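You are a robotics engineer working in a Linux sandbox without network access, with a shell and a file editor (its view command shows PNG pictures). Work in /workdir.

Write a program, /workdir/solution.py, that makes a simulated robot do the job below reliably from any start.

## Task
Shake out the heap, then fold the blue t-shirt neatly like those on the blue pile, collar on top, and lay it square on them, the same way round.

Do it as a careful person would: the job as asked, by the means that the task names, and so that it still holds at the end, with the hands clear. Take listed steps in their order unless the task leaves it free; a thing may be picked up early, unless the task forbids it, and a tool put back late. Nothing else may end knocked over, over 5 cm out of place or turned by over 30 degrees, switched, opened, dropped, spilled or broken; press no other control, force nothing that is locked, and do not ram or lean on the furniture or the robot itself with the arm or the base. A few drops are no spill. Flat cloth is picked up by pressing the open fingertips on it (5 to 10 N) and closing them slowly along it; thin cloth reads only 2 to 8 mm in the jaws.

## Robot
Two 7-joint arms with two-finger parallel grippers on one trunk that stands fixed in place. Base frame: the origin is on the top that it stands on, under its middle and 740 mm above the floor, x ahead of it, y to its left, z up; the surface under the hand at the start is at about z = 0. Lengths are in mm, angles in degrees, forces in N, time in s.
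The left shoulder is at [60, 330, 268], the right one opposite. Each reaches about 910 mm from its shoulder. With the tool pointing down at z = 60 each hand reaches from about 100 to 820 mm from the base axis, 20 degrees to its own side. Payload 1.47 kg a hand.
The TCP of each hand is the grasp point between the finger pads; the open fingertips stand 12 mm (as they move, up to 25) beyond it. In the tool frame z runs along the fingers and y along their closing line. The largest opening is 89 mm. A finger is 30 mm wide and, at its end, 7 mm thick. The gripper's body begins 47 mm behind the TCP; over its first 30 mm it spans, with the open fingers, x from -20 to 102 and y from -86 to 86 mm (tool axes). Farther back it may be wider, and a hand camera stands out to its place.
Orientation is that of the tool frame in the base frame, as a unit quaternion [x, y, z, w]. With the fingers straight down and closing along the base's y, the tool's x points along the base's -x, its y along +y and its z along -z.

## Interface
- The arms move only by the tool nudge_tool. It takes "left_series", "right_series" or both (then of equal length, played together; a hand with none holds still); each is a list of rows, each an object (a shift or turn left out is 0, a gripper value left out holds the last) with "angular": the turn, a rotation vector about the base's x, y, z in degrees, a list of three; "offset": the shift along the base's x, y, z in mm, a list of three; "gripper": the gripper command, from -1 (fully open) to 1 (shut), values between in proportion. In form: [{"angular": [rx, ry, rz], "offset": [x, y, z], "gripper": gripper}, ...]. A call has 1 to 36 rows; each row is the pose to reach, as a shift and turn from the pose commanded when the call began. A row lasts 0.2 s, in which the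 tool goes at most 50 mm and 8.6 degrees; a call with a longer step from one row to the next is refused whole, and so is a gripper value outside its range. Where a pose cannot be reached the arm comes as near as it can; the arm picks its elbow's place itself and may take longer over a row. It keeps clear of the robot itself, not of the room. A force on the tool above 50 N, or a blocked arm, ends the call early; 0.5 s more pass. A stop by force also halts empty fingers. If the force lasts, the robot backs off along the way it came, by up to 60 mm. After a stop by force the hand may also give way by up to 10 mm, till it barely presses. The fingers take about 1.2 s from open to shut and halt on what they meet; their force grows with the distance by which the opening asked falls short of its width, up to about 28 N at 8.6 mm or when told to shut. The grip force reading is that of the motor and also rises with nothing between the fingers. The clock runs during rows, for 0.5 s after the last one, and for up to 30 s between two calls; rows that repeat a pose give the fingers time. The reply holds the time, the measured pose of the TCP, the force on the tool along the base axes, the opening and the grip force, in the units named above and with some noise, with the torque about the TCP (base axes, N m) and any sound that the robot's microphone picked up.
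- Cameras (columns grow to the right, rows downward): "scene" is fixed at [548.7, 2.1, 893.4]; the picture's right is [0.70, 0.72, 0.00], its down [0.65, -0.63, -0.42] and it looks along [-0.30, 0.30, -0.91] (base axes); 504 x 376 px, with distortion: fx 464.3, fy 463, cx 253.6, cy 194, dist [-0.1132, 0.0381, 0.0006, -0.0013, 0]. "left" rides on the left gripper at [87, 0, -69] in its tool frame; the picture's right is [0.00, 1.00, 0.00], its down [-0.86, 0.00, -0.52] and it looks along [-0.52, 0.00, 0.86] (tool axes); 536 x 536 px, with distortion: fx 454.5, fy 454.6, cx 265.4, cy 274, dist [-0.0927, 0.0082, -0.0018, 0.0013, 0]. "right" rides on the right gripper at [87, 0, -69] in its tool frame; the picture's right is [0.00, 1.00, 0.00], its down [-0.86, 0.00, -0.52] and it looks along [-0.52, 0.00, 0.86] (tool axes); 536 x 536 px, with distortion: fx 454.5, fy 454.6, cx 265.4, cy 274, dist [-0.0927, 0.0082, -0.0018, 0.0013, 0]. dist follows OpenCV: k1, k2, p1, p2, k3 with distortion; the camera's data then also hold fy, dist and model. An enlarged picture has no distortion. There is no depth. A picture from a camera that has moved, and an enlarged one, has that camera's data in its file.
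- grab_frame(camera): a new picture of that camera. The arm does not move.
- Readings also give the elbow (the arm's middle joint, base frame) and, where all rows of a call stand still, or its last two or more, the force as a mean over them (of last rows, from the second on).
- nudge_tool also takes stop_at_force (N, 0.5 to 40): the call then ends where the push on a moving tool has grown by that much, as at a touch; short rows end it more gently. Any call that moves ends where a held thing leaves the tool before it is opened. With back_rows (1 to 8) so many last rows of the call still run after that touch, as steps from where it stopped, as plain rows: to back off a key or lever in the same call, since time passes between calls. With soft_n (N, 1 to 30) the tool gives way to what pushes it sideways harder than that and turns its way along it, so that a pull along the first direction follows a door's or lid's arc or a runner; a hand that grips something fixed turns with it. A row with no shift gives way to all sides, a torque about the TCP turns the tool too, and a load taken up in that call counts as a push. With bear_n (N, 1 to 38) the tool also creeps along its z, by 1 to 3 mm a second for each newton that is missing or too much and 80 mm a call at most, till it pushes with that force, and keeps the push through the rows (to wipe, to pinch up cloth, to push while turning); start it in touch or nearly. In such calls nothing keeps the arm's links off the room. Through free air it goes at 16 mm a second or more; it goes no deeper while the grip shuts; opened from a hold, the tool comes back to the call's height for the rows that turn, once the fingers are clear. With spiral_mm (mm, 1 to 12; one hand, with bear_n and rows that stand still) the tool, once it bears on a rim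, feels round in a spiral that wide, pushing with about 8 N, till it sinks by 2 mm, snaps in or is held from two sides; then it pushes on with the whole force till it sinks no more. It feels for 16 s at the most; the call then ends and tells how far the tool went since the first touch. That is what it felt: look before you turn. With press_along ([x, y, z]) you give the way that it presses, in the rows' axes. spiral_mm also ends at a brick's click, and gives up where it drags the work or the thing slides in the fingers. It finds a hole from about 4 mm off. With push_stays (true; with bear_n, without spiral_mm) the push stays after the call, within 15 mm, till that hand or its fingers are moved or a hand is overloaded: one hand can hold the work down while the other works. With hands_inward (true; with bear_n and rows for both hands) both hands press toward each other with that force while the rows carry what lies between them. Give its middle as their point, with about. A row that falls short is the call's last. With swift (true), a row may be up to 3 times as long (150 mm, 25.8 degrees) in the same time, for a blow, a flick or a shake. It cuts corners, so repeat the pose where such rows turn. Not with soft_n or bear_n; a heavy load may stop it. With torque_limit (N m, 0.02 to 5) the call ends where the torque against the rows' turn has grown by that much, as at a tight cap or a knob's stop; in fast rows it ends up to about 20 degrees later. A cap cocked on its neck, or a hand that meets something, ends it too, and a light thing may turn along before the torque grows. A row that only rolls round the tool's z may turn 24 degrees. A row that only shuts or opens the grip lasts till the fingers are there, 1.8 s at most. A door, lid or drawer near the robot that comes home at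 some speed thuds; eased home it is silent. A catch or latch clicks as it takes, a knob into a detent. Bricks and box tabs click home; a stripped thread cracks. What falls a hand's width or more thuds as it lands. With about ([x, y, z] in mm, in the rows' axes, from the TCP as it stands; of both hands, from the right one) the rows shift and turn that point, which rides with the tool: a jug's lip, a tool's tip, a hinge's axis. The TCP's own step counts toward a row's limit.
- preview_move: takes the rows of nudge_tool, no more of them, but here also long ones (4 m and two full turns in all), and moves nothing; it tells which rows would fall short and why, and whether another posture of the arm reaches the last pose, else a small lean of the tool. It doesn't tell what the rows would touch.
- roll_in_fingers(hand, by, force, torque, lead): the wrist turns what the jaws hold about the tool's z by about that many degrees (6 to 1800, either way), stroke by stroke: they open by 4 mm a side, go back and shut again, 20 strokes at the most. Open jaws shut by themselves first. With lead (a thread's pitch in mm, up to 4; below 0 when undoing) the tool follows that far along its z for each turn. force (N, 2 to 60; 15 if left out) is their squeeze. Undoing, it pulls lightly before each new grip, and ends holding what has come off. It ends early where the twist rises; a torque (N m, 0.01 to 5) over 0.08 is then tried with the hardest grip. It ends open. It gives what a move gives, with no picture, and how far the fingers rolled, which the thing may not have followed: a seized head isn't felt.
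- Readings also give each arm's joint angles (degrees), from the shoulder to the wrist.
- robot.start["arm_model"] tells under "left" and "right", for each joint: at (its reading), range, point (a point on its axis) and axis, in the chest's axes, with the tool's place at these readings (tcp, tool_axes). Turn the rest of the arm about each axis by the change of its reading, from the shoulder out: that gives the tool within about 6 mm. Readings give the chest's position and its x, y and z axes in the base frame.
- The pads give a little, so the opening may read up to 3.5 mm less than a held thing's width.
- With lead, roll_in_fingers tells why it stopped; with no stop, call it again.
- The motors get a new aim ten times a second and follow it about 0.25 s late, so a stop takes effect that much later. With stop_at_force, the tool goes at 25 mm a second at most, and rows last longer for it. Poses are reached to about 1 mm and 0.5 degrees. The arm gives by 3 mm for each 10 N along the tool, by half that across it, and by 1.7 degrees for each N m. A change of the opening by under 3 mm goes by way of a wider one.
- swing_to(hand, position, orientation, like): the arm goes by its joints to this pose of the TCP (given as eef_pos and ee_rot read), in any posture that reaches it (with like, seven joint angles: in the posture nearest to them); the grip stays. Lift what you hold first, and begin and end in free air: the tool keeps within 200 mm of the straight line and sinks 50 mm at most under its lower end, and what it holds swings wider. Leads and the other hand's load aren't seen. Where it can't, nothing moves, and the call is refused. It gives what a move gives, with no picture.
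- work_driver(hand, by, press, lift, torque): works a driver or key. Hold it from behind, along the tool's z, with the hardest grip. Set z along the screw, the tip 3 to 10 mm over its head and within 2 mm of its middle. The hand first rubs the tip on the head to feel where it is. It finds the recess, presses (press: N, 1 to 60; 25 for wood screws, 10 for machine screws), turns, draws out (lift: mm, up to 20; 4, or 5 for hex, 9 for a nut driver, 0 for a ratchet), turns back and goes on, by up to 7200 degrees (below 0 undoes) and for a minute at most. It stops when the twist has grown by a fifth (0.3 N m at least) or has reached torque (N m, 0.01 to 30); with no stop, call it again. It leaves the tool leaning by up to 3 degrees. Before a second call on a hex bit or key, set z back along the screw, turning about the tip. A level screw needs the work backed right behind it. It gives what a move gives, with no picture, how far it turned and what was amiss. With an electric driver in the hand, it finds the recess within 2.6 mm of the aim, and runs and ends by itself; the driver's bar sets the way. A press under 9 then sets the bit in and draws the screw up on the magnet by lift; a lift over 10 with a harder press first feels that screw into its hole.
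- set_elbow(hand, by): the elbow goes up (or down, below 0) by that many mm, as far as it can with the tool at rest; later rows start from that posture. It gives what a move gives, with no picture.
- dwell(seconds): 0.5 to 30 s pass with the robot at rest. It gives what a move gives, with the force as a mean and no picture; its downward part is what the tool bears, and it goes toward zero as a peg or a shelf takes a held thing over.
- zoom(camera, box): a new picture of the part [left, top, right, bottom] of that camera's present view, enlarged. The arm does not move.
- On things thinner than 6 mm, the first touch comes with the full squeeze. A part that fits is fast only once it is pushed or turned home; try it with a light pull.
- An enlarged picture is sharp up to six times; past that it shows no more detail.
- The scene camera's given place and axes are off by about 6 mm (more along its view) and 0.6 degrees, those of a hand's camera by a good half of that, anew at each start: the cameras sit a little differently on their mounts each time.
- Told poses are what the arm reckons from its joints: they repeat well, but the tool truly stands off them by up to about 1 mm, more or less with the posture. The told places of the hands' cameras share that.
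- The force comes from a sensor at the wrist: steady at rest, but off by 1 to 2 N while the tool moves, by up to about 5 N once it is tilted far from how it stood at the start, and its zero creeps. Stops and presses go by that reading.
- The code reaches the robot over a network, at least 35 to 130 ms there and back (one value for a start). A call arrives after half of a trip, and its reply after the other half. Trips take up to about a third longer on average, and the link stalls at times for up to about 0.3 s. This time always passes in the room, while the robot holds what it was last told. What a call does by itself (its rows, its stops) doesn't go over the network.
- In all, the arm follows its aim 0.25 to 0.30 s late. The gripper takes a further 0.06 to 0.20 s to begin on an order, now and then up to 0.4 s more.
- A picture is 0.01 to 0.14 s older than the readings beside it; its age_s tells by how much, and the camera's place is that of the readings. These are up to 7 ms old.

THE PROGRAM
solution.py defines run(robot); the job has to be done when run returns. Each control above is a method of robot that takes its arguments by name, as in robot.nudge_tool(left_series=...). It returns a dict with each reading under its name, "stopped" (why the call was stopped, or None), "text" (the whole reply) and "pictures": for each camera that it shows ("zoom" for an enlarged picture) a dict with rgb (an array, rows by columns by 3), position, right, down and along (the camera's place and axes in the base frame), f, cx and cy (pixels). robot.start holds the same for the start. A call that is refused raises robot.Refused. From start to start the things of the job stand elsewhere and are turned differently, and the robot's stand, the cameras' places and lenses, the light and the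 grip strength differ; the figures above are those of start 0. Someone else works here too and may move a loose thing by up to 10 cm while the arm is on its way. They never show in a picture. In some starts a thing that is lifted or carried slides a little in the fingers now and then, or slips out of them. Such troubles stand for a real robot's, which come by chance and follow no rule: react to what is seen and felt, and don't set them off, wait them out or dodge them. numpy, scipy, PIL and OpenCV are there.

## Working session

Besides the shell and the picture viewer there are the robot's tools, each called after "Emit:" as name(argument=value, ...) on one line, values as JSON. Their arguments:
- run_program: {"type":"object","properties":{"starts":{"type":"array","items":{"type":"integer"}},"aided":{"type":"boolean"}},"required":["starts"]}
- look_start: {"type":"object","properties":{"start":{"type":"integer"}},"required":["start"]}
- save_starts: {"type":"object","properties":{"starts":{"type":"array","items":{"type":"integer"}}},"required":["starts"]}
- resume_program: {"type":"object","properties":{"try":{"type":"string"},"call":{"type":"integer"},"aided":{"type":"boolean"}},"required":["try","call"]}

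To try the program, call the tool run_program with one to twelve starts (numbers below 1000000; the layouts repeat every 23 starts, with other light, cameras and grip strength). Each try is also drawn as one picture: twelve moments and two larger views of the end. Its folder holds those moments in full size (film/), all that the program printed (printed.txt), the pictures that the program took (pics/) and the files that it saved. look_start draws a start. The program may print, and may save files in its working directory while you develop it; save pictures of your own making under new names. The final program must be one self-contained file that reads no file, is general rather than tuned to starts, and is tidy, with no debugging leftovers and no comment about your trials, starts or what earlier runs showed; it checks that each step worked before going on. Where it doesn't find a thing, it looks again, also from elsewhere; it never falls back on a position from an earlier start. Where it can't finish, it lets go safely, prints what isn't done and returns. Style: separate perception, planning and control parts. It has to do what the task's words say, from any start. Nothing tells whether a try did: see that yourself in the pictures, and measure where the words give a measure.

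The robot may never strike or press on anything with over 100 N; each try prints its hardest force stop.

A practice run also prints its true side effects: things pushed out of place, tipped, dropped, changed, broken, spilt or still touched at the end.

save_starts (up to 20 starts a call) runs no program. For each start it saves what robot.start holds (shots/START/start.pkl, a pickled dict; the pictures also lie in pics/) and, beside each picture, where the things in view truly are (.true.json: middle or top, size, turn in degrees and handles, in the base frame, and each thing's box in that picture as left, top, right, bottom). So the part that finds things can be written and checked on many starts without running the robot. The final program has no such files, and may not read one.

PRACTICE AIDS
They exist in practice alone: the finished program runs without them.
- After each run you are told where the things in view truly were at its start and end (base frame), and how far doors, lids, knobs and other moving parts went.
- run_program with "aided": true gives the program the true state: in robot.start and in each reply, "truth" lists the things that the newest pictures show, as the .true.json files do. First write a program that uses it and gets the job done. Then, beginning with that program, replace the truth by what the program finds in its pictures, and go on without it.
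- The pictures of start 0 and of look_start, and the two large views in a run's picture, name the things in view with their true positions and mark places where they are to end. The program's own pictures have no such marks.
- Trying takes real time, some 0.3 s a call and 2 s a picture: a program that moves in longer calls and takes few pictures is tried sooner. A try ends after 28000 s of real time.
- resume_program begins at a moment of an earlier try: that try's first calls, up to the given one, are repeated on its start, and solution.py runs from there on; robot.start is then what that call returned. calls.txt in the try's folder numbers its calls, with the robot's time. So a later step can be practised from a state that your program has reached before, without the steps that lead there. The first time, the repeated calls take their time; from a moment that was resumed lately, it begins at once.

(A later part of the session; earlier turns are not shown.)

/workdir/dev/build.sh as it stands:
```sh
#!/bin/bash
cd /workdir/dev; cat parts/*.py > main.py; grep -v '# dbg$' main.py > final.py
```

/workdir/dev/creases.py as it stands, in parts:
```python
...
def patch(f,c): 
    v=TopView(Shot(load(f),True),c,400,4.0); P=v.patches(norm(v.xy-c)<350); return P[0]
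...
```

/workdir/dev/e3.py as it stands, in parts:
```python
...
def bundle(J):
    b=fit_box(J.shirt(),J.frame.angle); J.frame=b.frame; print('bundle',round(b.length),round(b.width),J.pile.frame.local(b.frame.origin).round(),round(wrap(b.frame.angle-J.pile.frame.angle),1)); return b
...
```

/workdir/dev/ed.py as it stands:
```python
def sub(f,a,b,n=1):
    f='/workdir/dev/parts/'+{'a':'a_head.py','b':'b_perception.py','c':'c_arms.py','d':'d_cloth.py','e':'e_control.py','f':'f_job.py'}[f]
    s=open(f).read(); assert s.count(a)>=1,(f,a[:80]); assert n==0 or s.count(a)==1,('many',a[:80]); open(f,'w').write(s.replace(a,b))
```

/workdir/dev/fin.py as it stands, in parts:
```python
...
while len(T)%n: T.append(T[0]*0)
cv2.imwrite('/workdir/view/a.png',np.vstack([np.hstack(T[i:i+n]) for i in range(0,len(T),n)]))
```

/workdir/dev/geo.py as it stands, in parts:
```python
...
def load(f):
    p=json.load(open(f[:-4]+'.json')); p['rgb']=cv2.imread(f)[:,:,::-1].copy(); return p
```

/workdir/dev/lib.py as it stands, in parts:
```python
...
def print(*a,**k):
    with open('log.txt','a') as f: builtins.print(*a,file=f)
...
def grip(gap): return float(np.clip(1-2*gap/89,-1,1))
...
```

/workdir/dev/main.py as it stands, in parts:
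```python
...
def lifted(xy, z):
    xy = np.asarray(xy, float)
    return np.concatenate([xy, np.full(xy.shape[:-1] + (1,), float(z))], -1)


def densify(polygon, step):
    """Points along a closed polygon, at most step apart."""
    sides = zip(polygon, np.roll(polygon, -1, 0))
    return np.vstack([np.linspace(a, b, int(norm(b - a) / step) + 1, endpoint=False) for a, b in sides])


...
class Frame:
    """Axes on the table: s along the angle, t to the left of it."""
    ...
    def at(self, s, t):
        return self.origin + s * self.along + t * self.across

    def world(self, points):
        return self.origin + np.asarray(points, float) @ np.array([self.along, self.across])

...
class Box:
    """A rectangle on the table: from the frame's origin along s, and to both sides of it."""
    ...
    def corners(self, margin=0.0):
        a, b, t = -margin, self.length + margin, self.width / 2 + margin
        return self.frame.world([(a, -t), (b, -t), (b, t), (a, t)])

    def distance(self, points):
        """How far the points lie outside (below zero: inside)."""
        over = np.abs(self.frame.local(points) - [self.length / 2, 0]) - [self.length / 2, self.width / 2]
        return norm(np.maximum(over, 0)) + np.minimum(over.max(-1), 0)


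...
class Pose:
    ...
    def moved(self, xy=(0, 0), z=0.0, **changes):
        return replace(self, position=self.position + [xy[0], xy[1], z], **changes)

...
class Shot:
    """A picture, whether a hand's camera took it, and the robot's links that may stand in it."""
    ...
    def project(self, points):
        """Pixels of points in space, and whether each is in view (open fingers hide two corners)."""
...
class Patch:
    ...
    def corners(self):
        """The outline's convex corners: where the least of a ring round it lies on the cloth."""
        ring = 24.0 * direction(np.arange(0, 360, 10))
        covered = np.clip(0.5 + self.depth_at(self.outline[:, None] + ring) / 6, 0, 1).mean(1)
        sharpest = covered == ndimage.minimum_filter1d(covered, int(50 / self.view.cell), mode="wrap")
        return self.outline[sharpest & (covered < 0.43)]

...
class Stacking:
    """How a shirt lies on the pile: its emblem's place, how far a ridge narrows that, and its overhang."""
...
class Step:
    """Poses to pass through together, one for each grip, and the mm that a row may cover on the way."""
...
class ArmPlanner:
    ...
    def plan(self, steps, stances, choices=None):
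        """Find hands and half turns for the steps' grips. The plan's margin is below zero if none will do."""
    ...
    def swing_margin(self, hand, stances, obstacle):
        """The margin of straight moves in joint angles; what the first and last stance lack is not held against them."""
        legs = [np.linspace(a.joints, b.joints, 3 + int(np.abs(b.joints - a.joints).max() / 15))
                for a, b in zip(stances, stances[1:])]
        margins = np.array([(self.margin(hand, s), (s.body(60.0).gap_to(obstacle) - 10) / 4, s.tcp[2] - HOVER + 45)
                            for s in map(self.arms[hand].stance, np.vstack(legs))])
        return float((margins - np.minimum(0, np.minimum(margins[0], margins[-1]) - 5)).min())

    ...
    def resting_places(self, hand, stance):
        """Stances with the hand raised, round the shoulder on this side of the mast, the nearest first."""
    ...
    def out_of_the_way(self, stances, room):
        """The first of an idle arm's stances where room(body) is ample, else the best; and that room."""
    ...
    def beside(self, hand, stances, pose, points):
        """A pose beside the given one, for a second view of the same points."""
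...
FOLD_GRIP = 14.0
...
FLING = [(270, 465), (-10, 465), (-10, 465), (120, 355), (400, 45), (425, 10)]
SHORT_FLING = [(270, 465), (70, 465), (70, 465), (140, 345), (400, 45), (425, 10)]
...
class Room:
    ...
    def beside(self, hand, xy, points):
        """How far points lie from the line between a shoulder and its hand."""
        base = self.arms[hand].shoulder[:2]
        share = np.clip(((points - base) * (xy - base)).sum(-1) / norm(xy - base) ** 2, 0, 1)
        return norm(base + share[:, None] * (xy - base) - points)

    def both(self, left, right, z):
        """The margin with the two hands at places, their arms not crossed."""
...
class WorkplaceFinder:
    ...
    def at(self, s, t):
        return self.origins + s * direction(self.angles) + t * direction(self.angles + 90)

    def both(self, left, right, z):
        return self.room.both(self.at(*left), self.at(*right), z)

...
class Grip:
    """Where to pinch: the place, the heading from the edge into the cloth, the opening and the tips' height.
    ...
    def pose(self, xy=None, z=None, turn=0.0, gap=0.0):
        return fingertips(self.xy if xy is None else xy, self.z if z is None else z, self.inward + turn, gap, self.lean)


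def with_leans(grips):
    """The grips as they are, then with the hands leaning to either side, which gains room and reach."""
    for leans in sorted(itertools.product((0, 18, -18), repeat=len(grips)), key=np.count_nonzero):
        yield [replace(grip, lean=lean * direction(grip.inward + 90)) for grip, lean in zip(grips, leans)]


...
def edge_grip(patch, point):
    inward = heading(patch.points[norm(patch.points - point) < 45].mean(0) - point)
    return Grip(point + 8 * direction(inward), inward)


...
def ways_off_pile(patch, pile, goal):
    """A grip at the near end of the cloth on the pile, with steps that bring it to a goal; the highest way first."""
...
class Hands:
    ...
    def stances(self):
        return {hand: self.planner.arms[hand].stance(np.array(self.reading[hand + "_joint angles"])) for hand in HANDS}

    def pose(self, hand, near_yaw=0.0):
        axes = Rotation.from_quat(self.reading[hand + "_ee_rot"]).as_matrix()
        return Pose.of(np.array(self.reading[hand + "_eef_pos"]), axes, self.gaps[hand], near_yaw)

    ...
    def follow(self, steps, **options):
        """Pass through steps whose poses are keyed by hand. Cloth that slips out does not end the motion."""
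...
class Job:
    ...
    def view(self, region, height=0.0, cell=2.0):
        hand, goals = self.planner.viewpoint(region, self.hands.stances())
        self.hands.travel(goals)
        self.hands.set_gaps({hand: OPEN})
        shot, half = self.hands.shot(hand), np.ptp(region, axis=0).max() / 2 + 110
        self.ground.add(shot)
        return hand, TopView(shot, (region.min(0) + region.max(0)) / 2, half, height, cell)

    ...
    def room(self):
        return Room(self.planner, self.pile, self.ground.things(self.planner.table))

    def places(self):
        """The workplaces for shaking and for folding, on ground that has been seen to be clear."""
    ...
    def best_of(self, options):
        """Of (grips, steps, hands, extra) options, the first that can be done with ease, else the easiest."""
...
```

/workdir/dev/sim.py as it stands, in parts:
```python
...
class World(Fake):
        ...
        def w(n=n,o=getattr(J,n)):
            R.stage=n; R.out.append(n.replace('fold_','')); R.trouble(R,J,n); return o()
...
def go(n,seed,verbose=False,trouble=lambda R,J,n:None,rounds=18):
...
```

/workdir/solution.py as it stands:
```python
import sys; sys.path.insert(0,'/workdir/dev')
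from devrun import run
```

```bash
cd /workdir/dev; python3 -c "
import pickle; print(pickle.load(open('/workdir/shots/0/start.pkl','rb'))['time'])"; grep -n "finger_gap" mock*.py sim.py | cut -c1-260; awk 'length>120{print FNR": "$0}' final.py; sed -n 76,95p sim.py | cut -c1-250
```

```text
0.0
mock.py:11:            r.update({h+'_eef_pos':s.st[h].tcp.tolist(),h+'_ee_rot':Rotation.from_matrix(s.st[h].axes).as_quat().tolist(),h+'_joint angles':s.st[h].joints.tolist(),h+'_finger_gap':max(s.g[h],4),h+'_wrist_force':[0,0,0]})
296:         pale = cv2.blur((mask & ~view.blue & (self.depth > 5) & (view.brightness > 0.6)).astype(np.float32), (3, 3)) > 0.4
737:         """The margin of straight moves in joint angles; what the first and last stance lack is not held against them."""
753:                 best = max(best, (self.swing_margin(hand, [start, via, goal], obstacle), [via, goal]), key=lambda w: w[0])
811:             goals[idle], room = self.out_of_the_way([stances[idle]] + self.resting_places(idle, stances[idle]), plan.swept.gap_to)
924:         bend = np.arccos(np.clip((arm.upper_arm ** 2 + span ** 2 - arm.forearm ** 2) / (2 * arm.upper_arm * span), -1, 1))
944:         return np.min([self.reach("left", left, z), self.reach("right", right, z), np.where(crossed, -200, apart - 100)], 0)
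976:             rated = np.array([room] + margins + [self.both((s, side * half_span), (s, -side * half_span), z) for s, z in path])
1061:     return [edge_grip(patch, patch.outline[np.argmax(side * t - 2 * np.maximum(0, np.abs(s + 15) - 30))]) for side in (1, -1)]
1198:         self.grip = Grip(xy, frame.angle + 180, 44.0, pile.height if self.at_pile else 9.0, creep=18.0, on_pile=self.at_pile)
1208:         knots = np.array([start, start + lead_out * self.bundle.frame.along, goal - lead_in * self.pile.frame.along, goal])
1222:         body = Box(Frame(np.array([self.TRAIL + FOLD_GRIP - self.bundle.length, 0]), 0), self.bundle.length - 40, self.bundle.width)
1229:             reach = room.reach(room.pile_hand, np.array([frame.at(self.TRAIL, 0) for frame in frames]), self.HEIGHT).min()
1230:             rated.append((twisting + 0.3 * turns.sum() + 0.6 * max(0, 180 - run_up) - 4 * min(0.0, ground + 10) - 6 * min(0.0, reach - 10), frames))
1245:         heights = [np.interp(pile.distance(xy), (-70, 30, 130), (pile.height + 80, pile.height + 60, self.HEIGHT)) for xy, _ in path]
1379:         for joints in np.linspace(start.joints, goal.joints, 3 + int(np.abs(goal.joints - start.joints).max() / 30))[1:]:
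1409:                 self.follow([Step({hand: self.pose(hand, pose.yaw).moved(z=4, gap=pose.gap) for hand, pose in down.items()},
1576:         self.hands.follow([Step({hand: self.planner.beside(hand, self.hands.stances(), self.hands.pose(hand), points)})])
1650:                 floor = {hand: 45 + self.pile.height * (self.pile.distance(p.position[:2]) < 40) for hand, p in poses.items()}
1652:                 self.hands.follow([Step({hand: p.moved(z=min(0.0, floor[hand] - p.position[2])) for hand, p in poses.items()})])
1734:                 steps = [Step((grip.pose(z=40),)), Step((grip.pose(grip.xy + way, 30),)), Step((grip.pose(grip.xy + way, 12),))]
1755:             for pair, path, place in itertools.product(with_leans(corners), (FLING, SHORT_FLING), self.places()["fold"]):
1837:         self.region = densify(Box(Frame(frame.at(strip.length / 2, 0), frame.angle), strip.length / 2, strip.width).corners(50), 50)
1927:         found = self.best_of(([grip], steps, None, steps) for grip, steps in ways_off_pile(self.patch, self.pile, middle))
            R.stage=n; R.out.append(n.replace('fold_','')); R.trouble(R,J,n); return o()
        setattr(J,n,w)
def go(n,seed,verbose=False,trouble=lambda R,J,n:None,rounds=18):
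    R=World(n,seed); R.trouble=trouble; J=Job(R); script(R,J); J.ROUNDS=rounds; t=time.time()
    def pr(*a):
        x=' '.join(map(str,a))
        if verbose: builtins.print(x)
        if x.startswith(('Setback','Starting','Not')): R.out.append('<'+x[:60]+'>')
    ob=J.best_of
    def bo(o,**k):
        b=ob(o,**k); R.out+=['[none]'] if b is None else [f'[{b[1].margin:.0f}]'] if b[1].margin<5 else []; return b
    J.best_of=bo; main.print=pr; main.find_table=lambda shots:R.table
    ok=J.run(); builtins.print(f'L{n} s{seed}',ok,f'{time.time()-t:.0f}s t{R.t:.0f} min{R.minm:.0f}',' '.join(R.out),flush=True); return R,J
if __name__=='__main__':
    v='-v' in sys.argv; seed=int(sys.argv[1])
    for n in [int(x) for x in sys.argv[2:] if x!='-v'] or range(23): go(n,seed,v)
```

```bash
cd /workdir/dev; sed -i "11s/r.update({/r.update({'time':getattr(s,'t',0.0),/" mock.py; cat > /tmp/x.py <<'E'
from ed import sub
sub('b','''        pale = cv2.blur((mask & ~view.blue & (self.depth > 5) & (view.brightness > 0.6)).astype(np.float32), (3, 3)) > 0.4
''','''        pale = mask & ~view.blue & (self.depth > 5) & (view.brightness > 0.6)
        pale = cv2.blur(pale.astype(np.float32), (3, 3)) > 0.4
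''')
sub('c','''"""The margin of straight moves in joint angles; what the first and last stance lack is not held against them."""''','''"""The margin of straight moves in joint angles, not counting what the first and last stance lack."""''')
sub('c','''                best = max(best, (self.swing_margin(hand, [start, via, goal], obstacle), [via, goal]), key=lambda w: w[0])
''','''                margin = self.swing_margin(hand, [start, via, goal], obstacle)
                best = (margin, [via, goal]) if margin > best[0] else best
''')
sub('c','''            goals[idle], room = self.out_of_the_way([stances[idle]] + self.resting_places(idle, stances[idle]), plan.swept.gap_to)
''','''            places = [stances[idle]] + self.resting_places(idle, stances[idle])
            goals[idle], room = self.out_of_the_way(places, plan.swept.gap_to)
''')
sub('d','''        bend = np.arccos(np.clip((arm.upper_arm ** 2 + span ** 2 - arm.forearm ** 2) / (2 * arm.upper_arm * span), -1, 1))
''','''        cosine = (arm.upper_arm ** 2 + span ** 2 - arm.forearm ** 2) / (2 * arm.upper_arm * span)
        bend = np.arccos(np.clip(cosine, -1, 1))
''')
sub('d','''        return np.min([self.reach("left", left, z), self.reach("right", right, z), np.where(crossed, -200, apart - 100)], 0)
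''','''        return np.min([self.reach("left", left, z), self.reach("right", right, z),
                       np.where(crossed, -200, apart - 100)], 0)
''')
sub('d','''            rated = np.array([room] + margins + [self.both((s, side * half_span), (s, -side * half_span), z) for s, z in path])
''','''            reaches = [self.both((s, side * half_span), (s, -side * half_span), z) for s, z in path]
            rated = np.array([room] + margins + reaches)
''')
sub('d','''    return [edge_grip(patch, patch.outline[np.argmax(side * t - 2 * np.maximum(0, np.abs(s + 15) - 30))]) for side in (1, -1)]
''','''    off_line = np.maximum(0, np.abs(s + 15) - 30)
    return [edge_grip(patch, patch.outline[np.argmax(side * t - 2 * off_line)]) for side in (1, -1)]
''')
sub('d','''        self.at_pile = pile.distance(xy) < 40
        self.grip = Grip(xy, frame.angle + 180, 44.0, pile.height if self.at_pile else 9.0, creep=18.0, on_pile=self.at_pile)
''','''        on_pile = pile.distance(xy) < 40
        self.grip = Grip(xy, frame.angle + 180, 44.0, pile.height if on_pile else 9.0, creep=18.0, on_pile=on_pile)
''')
sub('d','if self.at_pile:','if self.grip.on_pile:')
sub('d','''        knots = np.array([start, start + lead_out * self.bundle.frame.along, goal - lead_in * self.pile.frame.along, goal])
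''','''        knots = np.array([start, start + lead_out * self.bundle.frame.along,
                          goal - lead_in * self.pile.frame.along, goal])
''')
sub('d','''        body = Box(Frame(np.array([self.TRAIL + FOLD_GRIP - self.bundle.length, 0]), 0), self.bundle.length - 40, self.bundle.width)
''','''        tail = Frame(np.array([self.TRAIL + FOLD_GRIP - self.bundle.length, 0]), 0)
        body = Box(tail, self.bundle.length - 40, self.bundle.width)
''')
sub('d','''            reach = room.reach(room.pile_hand, np.array([frame.at(self.TRAIL, 0) for frame in frames]), self.HEIGHT).min()
            rated.append((twisting + 0.3 * turns.sum() + 0.6 * max(0, 180 - run_up) - 4 * min(0.0, ground + 10) - 6 * min(0.0, reach - 10), frames))
''','''            hand_way = np.array([frame.at(self.TRAIL, 0) for frame in frames])
            reach = room.reach(room.pile_hand, hand_way, self.HEIGHT).min()
            cost = (twisting + 0.3 * turns.sum() + 0.6 * max(0, 180 - run_up)
                    - 4 * min(0.0, ground + 10) - 6 * min(0.0, reach - 10))
            rated.append((cost, frames))
''')
sub('d','''        heights = [np.interp(pile.distance(xy), (-70, 30, 130), (pile.height + 80, pile.height + 60, self.HEIGHT)) for xy, _ in path]
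''','''        heights = [np.interp(pile.distance(xy), (-70, 30, 130), (pile.height + 80, pile.height + 60, self.HEIGHT))
                   for xy, _ in path]
''')
sub('e','''        for joints in np.linspace(start.joints, goal.joints, 3 + int(np.abs(goal.joints - start.joints).max() / 30))[1:]:
''','''        count = 3 + int(np.abs(goal.joints - start.joints).max() / 30)
        for joints in np.linspace(start.joints, goal.joints, count)[1:]:
''')
sub('e','''                self.follow([Step({hand: self.pose(hand, pose.yaw).moved(z=4, gap=pose.gap) for hand, pose in down.items()},
                                  least_rows=2),
''','''                opened = {hand: self.pose(hand, pose.yaw).moved(z=4, gap=pose.gap) for hand, pose in down.items()}
                self.follow([Step(opened, least_rows=2),
''')
sub('f','''        self.hands.follow([Step({hand: self.planner.beside(hand, self.hands.stances(), self.hands.pose(hand), points)})])
''','''        second = self.planner.beside(hand, self.hands.stances(), self.hands.pose(hand), points)
        self.hands.follow([Step({hand: second})])
''')
sub('f','''        self.patch = None
        shut = [hand''','''        def lowered(pose):
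            floor = 45 + self.pile.height * (self.pile.distance(pose.position[:2]) < 40)
            return pose.moved(z=min(0.0, floor - pose.position[2]))

        self.patch = None
        shut = [hand''')
sub('f','''                floor = {hand: 45 + self.pile.height * (self.pile.distance(p.position[:2]) < 40) for hand, p in poses.items()}
''','')
sub('f','''{hand: p.moved(z=min(0.0, floor[hand] - p.position[2])) for hand, p in poses.items()}''','''{hand: lowered(pose) for hand, pose in poses.items()}''')
sub('f','''                steps = [Step((grip.pose(z=40),)), Step((grip.pose(grip.xy + way, 30),)), Step((grip.pose(grip.xy + way, 12),))]
''','''                steps = [Step((grip.pose(grip.xy + share * way, z),)) for share, z in ((0, 40), (1, 30), (1, 12))]
''')
sub('f','''            for pair, path, place in itertools.product(with_leans(corners), (FLING, SHORT_FLING), self.places()["fold"]):
''','''            places = self.places()["fold"]
            for pair, path, place in itertools.product(with_leans(corners), (FLING, SHORT_FLING), places):
''')
sub('f','''        self.region = densify(Box(Frame(frame.at(strip.length / 2, 0), frame.angle), strip.length / 2, strip.width).corners(50), 50)
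''','''        lower_half = Box(Frame(strip.centre, strip.frame.angle), strip.length / 2, strip.width)
        self.region = densify(lower_half.corners(50), 50)
''')
sub('f','''        frame = strip.frame
        print("half''','''        frame = strip.frame  # dbg
        print("half''')
sub('f','''        found = self.best_of(([grip], steps, None, steps) for grip, steps in ways_off_pile(self.patch, self.pile, middle))
''','''        ways = ways_off_pile(self.patch, self.pile, middle)
        found = self.best_of(([grip], steps, None, steps) for grip, steps in ways)
''')
E
PYTHONPATH=. python3 /tmp/x.py; ./build.sh; cat > /tmp/s3.py <<'E'
import sys; sys.path.insert(0,'/workdir/dev')
import sim
def tr(R,J,n):
    if n=='inspect' and not getattr(R,'x',0):
        R.x=1; raise_=True
        import main
        o=main.Stacking.flaw; 
        def f(s): 
            R.x+=1
            return 'induced' if R.x<4 else o(s)
        main.Stacking.flaw=f
sim.go(17,2,trouble=tr,rounds=30)
E
(timeout 400 python3 sim.py 4 0 3 5 > /tmp/s1.txt 2>&1 & timeout 400 python3 sim.py 2 17 3 5 > /tmp/s2.txt 2>&1; timeout 200 python3 /tmp/s3.py > /tmp/s3.txt 2>&1; wait); tail -n 6 /tmp/s1.txt /tmp/s2.txt /tmp/s3.txt
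```

```text
==> /tmp/s1.txt <==
L0 s4 None 22s t165 min10 survey spread SHAKEu spread [4] FLING spread sleeves sleeves side side half transfer inspect
L3 s4 None 226s t364 min-24 survey spread [none] spread SHAKEu spread [none] FLING spread [none] [-3] <Setback: the right arm would come too near a wall> spread [none] FLING spread [none] [-3] SHAKEd spread [none] FLING spread OVER spread [3] FLING spread sleeves [none] sleeves side [none] side half transfer inspect
L5 s4 None 31s t197 min3 survey spread [none] spread SHAKEu spread FLING spread sleeves sleeves side side half transfer inspect

==> /tmp/s2.txt <==
L17 s2 None 22s t176 min18 survey spread [none] spread SHAKEu spread FLING spread sleeves sleeves side side half transfer inspect
L3 s2 None 68s t245 min-14 survey spread [none] spread SHAKEu spread [none] FLING spread [-6] OVER spread FLING spread sleeves sleeves side [none] side half transfer inspect
L5 s2 None 36s t199 min6 survey spread [none] spread SHAKEu spread FLING spread sleeves sleeves side side half transfer inspect

==> /tmp/s3.txt <==
L17 s2 None 41s t342 min6 survey spread [none] spread SHAKEu spread FLING spread sleeves sleeves side side half transfer inspect <Starting over: induced.> take_off spread SHAKEu spread FLING spread sleeves sleeves side side half transfer inspect
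```

```bash
cd /workdir/dev; cp ../solution.py wrapper_solution.py; cp final.py ../solution.py; cp -r parts parts_v49; python3 -c "import ast;ast.parse(open('/workdir/solution.py').read())"; grep -n "print(" ../solution.py; ls ../runs/048_start2534
```

```text
306:    def shows_print(self):
471:        if patch.shows_print():
1485:                print(f"Setback: {setback}")
1496:        print(f"Starting over: {reason}.")
1672:            print(f"Setback: {setback}")
1677:            print(f"Setback: {setback}")
1686:            if not patch.shows_print():
1770:        face_down = -1 if patch.shows_print() else 1
1824:        return misfit < 9 and not patch.shows_print()
1963:    print(f"Not done: {flaw}." if flaw else "The shirt lies folded on the pile.")
calls.txt
film
film.png
log.txt
main_used.py
pics
printed.txt
solution.py
```

Emit:
run_program(starts=[2570,2571,2572,2573,2574,2575,2576,2577,2578,2579,2580,2581])

```text
start 2570: the program ran to its end; ended at 278 s after 141 calls; force stops 0; side effects: none; picture: runs/049_start2570/film.png
truly, at the start (base frame, mm): blue t-shirt middle [652.0, 343.0, 36.0], its own corners (two of the hem, then the upper outer ends) [[621.0, 416.0, 2.0], [659.0, 354.0, 2.0], [586.0, 263.0, 1.0], [707.0, 427.0, 1.0]], the middle of its top edge [673.0, 263.0, 5.0], 20% lying open; folded blue t-shirt middle [497.0, 608.0, 31.0], turned -150.0 degrees; folded blue t-shirt middle [504.0, 601.0, 10.0], turned -152.0 degrees
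truly, at the end (base frame, mm): blue t-shirt middle [500.0, 615.0, 56.0], its own corners (two of the hem, then the upper outer ends) [[539.0, 561.0, 50.0], [522.0, 556.0, 55.0], [473.0, 577.0, 63.0], [589.0, 612.0, 52.0]], the middle of its top edge [546.0, 513.0, 43.0], 26% lying open; folded blue t-shirt middle [495.0, 612.0, 31.0], turned -149.0 degrees; folded blue t-shirt middle [504.0, 602.0, 10.0], turned -152.0 degrees
The shirt lies folded on the pile.

start 2571: the program ran to its end; ended at 224 s after 124 calls; force stops 0; side effects: none; picture: runs/049_start2571/film.png
truly, at the start (base frame, mm): blue t-shirt middle [457.0, 147.0, 36.0], its own corners (two of the hem, then the upper outer ends) [[399.0, 201.0, 2.0], [459.0, 160.0, 2.0], [428.0, 47.0, 1.0], [473.0, 245.0, 1.0]], the middle of its top edge [508.0, 82.0, 5.0], 19% lying open; folded blue t-shirt middle [307.0, 440.0, 31.0], turned -143.0 degrees; folded blue t-shirt middle [312.0, 431.0, 10.0], turned -146.0 degrees
truly, at the end (base frame, mm): blue t-shirt middle [306.0, 442.0, 55.0], its own corners (two of the hem, then the upper outer ends) [[368.0, 399.0, 48.0], [328.0, 379.0, 47.0], [247.0, 353.0, 39.0], [366.0, 491.0, 53.0]], the middle of its top edge [374.0, 341.0, 33.0], 28% lying open; folded blue t-shirt middle [298.0, 453.0, 31.0], turned -143.0 degrees; folded blue t-shirt middle [310.0, 433.0, 10.0], turned -146.0 degrees
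The shirt lies folded on the pile.

start 2572: the program ran to its end; ended at 233 s after 123 calls; force stops 0; side effects: none; picture: runs/049_start2572/film.png
truly, at the start (base frame, mm): blue t-shirt middle [615.0, 284.0, 36.0], its own corners (two of the hem, then the upper outer ends) [[577.0, 353.0, 2.0], [621.0, 295.0, 2.0], [557.0, 198.0, 1.0], [661.0, 372.0, 1.0]], the middle of its top edge [644.0, 205.0, 5.0], 20% lying open; folded blue t-shirt middle [487.0, 592.0, 31.0], turned -131.0 degrees; folded blue t-shirt middle [500.0, 588.0, 10.0], turned -134.0 degrees
truly, at the end (base frame, mm): blue t-shirt middle [484.0, 599.0, 54.0], its own corners (two of the hem, then the upper outer ends) [[544.0, 580.0, 51.0], [513.0, 543.0, 51.0], [448.0, 500.0, 42.0], [550.0, 621.0, 64.0]], the middle of its top edge [579.0, 517.0, 37.0], 29% lying open
The shirt lies folded on the pile.

start 2573: the program ran to its end; ended at 694 s after 329 calls; force stops 0; side effects: none; picture: runs/049_start2573/film.png
truly, at the start (base frame, mm): blue t-shirt middle [497.0, 144.0, 36.0], its own corners (two of the hem, then the upper outer ends) [[451.0, 208.0, 2.0], [502.0, 156.0, 2.0], [450.0, 51.0, 1.0], [532.0, 237.0, 1.0]], the middle of its top edge [535.0, 69.0, 5.0], 19% lying open; folded blue t-shirt middle [309.0, 423.0, 31.0], turned -144.0 degrees; folded blue t-shirt middle [313.0, 414.0, 10.0], turned -146.0 degrees
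truly, at the end (base frame, mm): blue t-shirt middle [306.0, 443.0, 54.0], its own corners (two of the hem, then the upper outer ends) [[373.0, 413.0, 50.0], [329.0, 377.0, 46.0], [364.0, 388.0, 48.0], [367.0, 440.0, 67.0]], the middle of its top edge [386.0, 351.0, 43.0], 28% lying open; folded blue t-shirt middle [309.0, 427.0, 31.0], turned -139.0 degrees; folded blue t-shirt middle [315.0, 415.0, 10.0], turned -145.0 degrees
Starting over: its length does not suit the pile.
The shirt lies folded on the pile.

start 2574: the program ran to its end; ended at 243 s after 127 calls; force stops 0; side effects: none; picture: runs/049_start2574/film.png
truly, at the start (base frame, mm): blue t-shirt middle [537.0, 196.0, 36.0], its own corners (two of the hem, then the upper outer ends) [[465.0, 230.0, 2.0], [535.0, 209.0, 2.0], [541.0, 92.0, 1.0], [522.0, 295.0, 1.0]], the middle of its top edge [606.0, 150.0, 5.0], 19% lying open; folded blue t-shirt middle [345.0, 459.0, 31.0], turned -130.0 degrees; folded blue t-shirt middle [359.0, 457.0, 10.0], turned -132.0 degrees
truly, at the end (base frame, mm): blue t-shirt middle [340.0, 464.0, 55.0], its own corners (two of the hem, then the upper outer ends) [[405.0, 449.0, 45.0], [377.0, 404.0, 46.0], [331.0, 387.0, 58.0], [394.0, 501.0, 64.0]], the middle of its top edge [430.0, 389.0, 36.0], 27% lying open; folded blue t-shirt middle [338.0, 465.0, 31.0], turned -129.0 degrees; folded blue t-shirt middle [358.0, 458.0, 10.0], turned -132.0 degrees
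The shirt lies folded on the pile.

start 2575: the program ran to its end; ended at 250 s after 131 calls; force stops 0; side effects: none; picture: runs/049_start2575/film.png
truly, at the start (base frame, mm): blue t-shirt middle [596.0, 314.0, 36.0], its own corners (two of the hem, then the upper outer ends) [[554.0, 381.0, 2.0], [602.0, 326.0, 2.0], [543.0, 225.0, 1.0], [637.0, 405.0, 1.0]], the middle of its top edge [629.0, 238.0, 5.0], 19% lying open; folded blue t-shirt middle [377.0, 519.0, 31.0], turned -132.0 degrees; folded blue t-shirt middle [389.0, 515.0, 10.0], turned -135.0 degrees
truly, at the end (base frame, mm): blue t-shirt middle [374.0, 530.0, 55.0], its own corners (two of the hem, then the upper outer ends) [[428.0, 498.0, 55.0], [406.0, 486.0, 46.0], [377.0, 452.0, 53.0], [414.0, 532.0, 55.0]], the middle of its top edge [464.0, 443.0, 43.0], 26% lying open; folded blue t-shirt middle [375.0, 521.0, 31.0], turned -132.0 degrees; folded blue t-shirt middle [389.0, 515.0, 10.0], turned -135.0 degrees
Setback: the right hand fell short of its goal
The shirt lies folded on the pile.

start 2576: the program ran to its end; ended at 217 s after 113 calls; force stops 0; side effects: none; picture: runs/049_start2576/film.png
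truly, at the start (base frame, mm): blue t-shirt middle [545.0, 201.0, 36.0], its own corners (two of the hem, then the upper outer ends) [[483.0, 250.0, 2.0], [546.0, 214.0, 2.0], [526.0, 99.0, 1.0], [553.0, 300.0, 1.0]], the middle of its top edge [603.0, 140.0, 5.0], 19% lying open; folded blue t-shirt middle [306.0, 450.0, 31.0], turned -130.0 degrees; folded blue t-shirt middle [320.0, 446.0, 10.0], turned -133.0 degrees
truly, at the end (base frame, mm): blue t-shirt middle [301.0, 452.0, 55.0], its own corners (two of the hem, then the upper outer ends) [[373.0, 411.0, 57.0], [327.0, 399.0, 48.0], [321.0, 407.0, 55.0], [316.0, 400.0, 66.0]], the middle of its top edge [377.0, 375.0, 35.0], 25% lying open; folded blue t-shirt middle [293.0, 461.0, 31.0], turned -131.0 degrees; folded blue t-shirt middle [316.0, 449.0, 10.0], turned -133.0 degrees
The shirt lies folded on the pile.

start 2577: the program ran to its end; ended at 227 s after 121 calls; force stops 0; side effects: none; picture: runs/049_start2577/film.png
truly, at the start (base frame, mm): blue t-shirt middle [487.0, 148.0, 36.0], its own corners (two of the hem, then the upper outer ends) [[427.0, 199.0, 2.0], [489.0, 161.0, 2.0], [464.0, 47.0, 1.0], [498.0, 247.0, 1.0]], the middle of its top edge [542.0, 86.0, 5.0], 19% lying open; folded blue t-shirt middle [359.0, 472.0, 31.0], turned -127.0 degrees; folded blue t-shirt middle [374.0, 471.0, 10.0], turned -130.0 degrees
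truly, at the end (base frame, mm): blue t-shirt middle [357.0, 483.0, 56.0], its own corners (two of the hem, then the upper outer ends) [[426.0, 444.0, 46.0], [409.0, 438.0, 45.0], [425.0, 450.0, 53.0], [402.0, 508.0, 73.0]], the middle of its top edge [450.0, 423.0, 39.0], 25% lying open; folded blue t-shirt middle [346.0, 480.0, 31.0], turned -126.0 degrees; folded blue t-shirt middle [371.0, 473.0, 10.0], turned -130.0 degrees
The shirt lies folded on the pile.

start 2578: the program ran to its end; ended at 219 s after 122 calls; force stops 0; side effects: none; picture: runs/049_start2578/film.png
truly, at the start (base frame, mm): blue t-shirt middle [531.0, 228.0, 36.0], its own corners (two of the hem, then the upper outer ends) [[475.0, 283.0, 2.0], [534.0, 240.0, 2.0], [501.0, 129.0, 1.0], [550.0, 325.0, 1.0]], the middle of its top edge [582.0, 161.0, 5.0], 19% lying open; folded blue t-shirt middle [404.0, 491.0, 31.0], turned -135.0 degrees; folded blue t-shirt middle [413.0, 486.0, 10.0], turned -137.0 degrees
truly, at the end (base frame, mm): blue t-shirt middle [397.0, 503.0, 55.0], its own corners (two of the hem, then the upper outer ends) [[465.0, 469.0, 48.0], [444.0, 457.0, 47.0], [371.0, 452.0, 60.0], [455.0, 517.0, 51.0]], the middle of its top edge [467.0, 418.0, 52.0], 25% lying open; folded blue t-shirt middle [402.0, 493.0, 31.0], turned -135.0 degrees; folded blue t-shirt middle [413.0, 486.0, 10.0], turned -137.0 degrees
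The shirt lies folded on the pile.

start 2579: the program ran to its end; ended at 633 s after 290 calls; force stops 1, the hardest at 50 N; side effects: none; picture: runs/049_start2579/film.png
truly, at the start (base frame, mm): blue t-shirt middle [367.0, -375.0, 36.0], its own corners (two of the hem, then the upper outer ends) [[416.0, -312.0, 2.0], [380.0, -376.0, 2.0], [265.0, -356.0, 1.0], [466.0, -382.0, 1.0]], the middle of its top edge [307.0, -432.0, 5.0], 20% lying open; folded blue t-shirt middle [624.0, -216.0, 31.0], turned 125.0 degrees; folded blue t-shirt middle [615.0, -221.0, 10.0], turned 122.0 degrees
truly, at the end (base frame, mm): blue t-shirt middle [398.0, -48.0, 6.0], its own corners (two of the hem, then the upper outer ends) [[430.0, -308.0, 2.0], [190.0, -196.0, 16.0], [318.0, 77.0, 21.0], [608.0, -30.0, 7.0]], the middle of its top edge [457.0, 117.0, 16.0], 78% lying open; folded blue t-shirt middle [625.0, -218.0, 31.0], turned 121.0 degrees; folded blue t-shirt middle [616.0, -221.0, 10.0], turned 122.0 degrees
Setback: the left hand fell short of its goal
Setback: the left hand fell short of its goal
Setback: the left hand fell short of its goal
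Starting over: the last step failed three times.
Setback: stopped in row 15 (right hand): the force on the tool passed its limit at 50 N (the readings are from after the stop); the commanded pose is now the measured one
Setback: the left hand fell short of its goal
Setback: the left hand fell short of its goal
Setback: the left hand fell short of its goal
Starting over: the last step failed three times.
Setback: the left hand fell short of its goal
Setback: the left hand fell short of its goal
Setback: the left hand fell short of its goal
Starting over: the last step failed three times.
Setback: the left hand fell short of its goal
Setback: the left hand fell short of its goal
Setback: the left hand fell short of its goal
Starting over: the last step failed three times.
Setback: the left hand fell short of its goal
Setback: the left hand fell short of its goal
Setback: the left hand fell short of its goal
Starting over: the last step failed three times.
Setback: the left hand fell short of its goal
Setback: the left hand fell short of its goal
Setback: the left hand fell short of its goal
Starting over: the last step failed three times.
Setback: the left hand fell short of its goal
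Setback: the left hand fell short of its goal
Setback: the left hand fell short of its goal
Starting over: the last step failed three times.
Setback: the left hand fell short of its goal
Setback: the left hand fell short of its goal
Not done: the shirt does not lie folded on the pile.

start 2580: the program ran to its end; ended at 245 s after 124 calls; force stops 0; side effects: none; picture: runs/049_start2580/film.png
truly, at the start (base frame, mm): blue t-shirt middle [592.0, 284.0, 36.0], its own corners (two of the hem, then the upper outer ends) [[526.0, 328.0, 2.0], [592.0, 297.0, 2.0], [580.0, 181.0, 1.0], [592.0, 384.0, 1.0]], the middle of its top edge [654.0, 229.0, 5.0], 20% lying open; folded blue t-shirt middle [416.0, 526.0, 31.0], turned -128.0 degrees; folded blue t-shirt middle [431.0, 524.0, 10.0], turned -131.0 degrees
truly, at the end (base frame, mm): blue t-shirt middle [412.0, 531.0, 54.0], its own corners (two of the hem, then the upper outer ends) [[465.0, 507.0, 48.0], [455.0, 480.0, 51.0], [412.0, 460.0, 58.0], [477.0, 549.0, 60.0]], the middle of its top edge [493.0, 443.0, 42.0], 28% lying open; folded blue t-shirt middle [414.0, 528.0, 31.0], turned -128.0 degrees; folded blue t-shirt middle [430.0, 525.0, 10.0], turned -131.0 degrees
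The shirt lies folded on the pile.

start 2581: the program ran to its end; ended at 638 s after 382 calls; force stops 0; side effects: none; picture: runs/049_start2581/film.png
truly, at the start (base frame, mm): blue t-shirt middle [413.0, 454.0, 36.0], its own corners (two of the hem, then the upper outer ends) [[335.0, 468.0, 2.0], [408.0, 466.0, 2.0], [444.0, 355.0, 1.0], [373.0, 545.0, 1.0]], the middle of its top edge [492.0, 427.0, 5.0], 20% lying open; folded blue t-shirt middle [114.0, 545.0, 31.0], turned -79.0 degrees; folded blue t-shirt middle [125.0, 557.0, 10.0], turned -82.0 degrees
truly, at the end (base frame, mm): blue t-shirt middle [374.0, 76.0, 4.0], its own corners (two of the hem, then the upper outer ends) [[637.0, 30.0, 17.0], [430.0, -184.0, 12.0], [135.0, -17.0, 1.0], [411.0, 271.0, 32.0]], the middle of its top edge [230.0, 218.0, 2.0], 96% lying open
truly, parts that move: light switch rocker turns from -7 (shut) to 7 (open) degrees: 7 at the start, 7 to 7 on the way, 7 at the end
Setback: the pile is not in sight
Setback: the pile is not in sight
Setback: the pile is not in sight
Setback: the pile is not in sight
Setback: the pile is not in sight
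Setback: the pile is not in sight
Setback: the pile is not in sight
Setback: the pile is not in sight
Setback: the pile is not in sight
Setback: the pile is not in sight
Setback: the pile is not in sight
Setback: the pile is not in sight
Setback: the pile is not in sight
Setback: the pile is not in sight
Setback: the pile is not in sight
Setback: the pile is not in sight
Setback: the pile is not in sight
Setback: the pile is not in sight
Setback: the pile is not in sight
Setback: the pile is not in sight
Setback: the pile is not in sight
Setback: the pile is not in sight
Setback: the pile is not in sight
Setback: the pile is not in sight
Setback: the pile is not in sight
Not done: the shirt does not lie folded on the pile.
```

```bash
cd /workdir/dev; cat > fin2.py <<'E'
"""fin2.py RUN start:x,y,turn ... : last look in the true top pile shirt's axes, with its outline and the 25 mm band"""
import sys,glob,re; sys.path.insert(0,'/workdir/dev')
from main import *; from geo import load
T=[]; k=.75
for a in sys.argv[2:]:
    s,r=a.split(':'); x,y,t=map(float,r.split(',')); fr=Frame(np.array([x,y]),t-90)
    p=load(sorted(glob.glob(f'/workdir/runs/{sys.argv[1]}_start{s}/pics/*.png'))[-1])
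    S,U=np.meshgrid(np.arange(-150,150,k),np.arange(-135,135,k),indexing='ij'); u,v,_=Shot(p,True).project(lifted(fr.world(np.stack([S,U],-1)),54))
    im=np.clip(cv2.remap(p['rgb'],u.astype(np.float32),v.astype(np.float32),cv2.INTER_LINEAR)[:,:,::-1]*1.3,0,255).astype(np.uint8).copy()
    for m,c in ((0,(255,255,255)),(25,(0,0,255))): cv2.rectangle(im,(int((135-94.5-m)/k),int((150-114.5-m)/k)),(int((135+94.5+m)/k),int((150+114.5+m)/k)),c,1)
    cv2.putText(im,s,(3,14),0,.5,(0,0,0),1,16); T.append(im)
n=5 if len(T)<=10 else 4
while len(T)%n: T.append(T[0]*0)
cv2.imwrite('/workdir/view/a.png',np.vstack([np.hstack(T[i:i+n]) for i in range(0,len(T),n)]))
E
python3 fin2.py 049 2570:495,612,-149 2571:298,453,-143 2572:487,592,-131 2573:309,427,-139 2574:338,465,-129 2575:375,521,-132 2576:293,461,-131 2577:346,480,-126 2578:402,493,-135 2580:414,528,-128
python3 - <<'E'
import cv2,glob,numpy as np
fs=sorted(glob.glob('/workdir/runs/049_start2581/pics/*.png'))[3:15]
print([f[-13:] for f in fs])
ims=[cv2.resize(cv2.imread(f),(400,400)) for f in fs]
cv2.imwrite('/workdir/view/b.png',np.vstack([np.hstack(ims[i:i+4]) for i in range(0,12,4)]))
E
```

```text
['001_scene.png', '/002_left.png', '003_right.png', '/005_left.png', '/008_left.png', '010_right.png', '013_right.png', '015_right.png', '016_scene.png', '/017_left.png', '018_right.png', '/020_left.png']
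```

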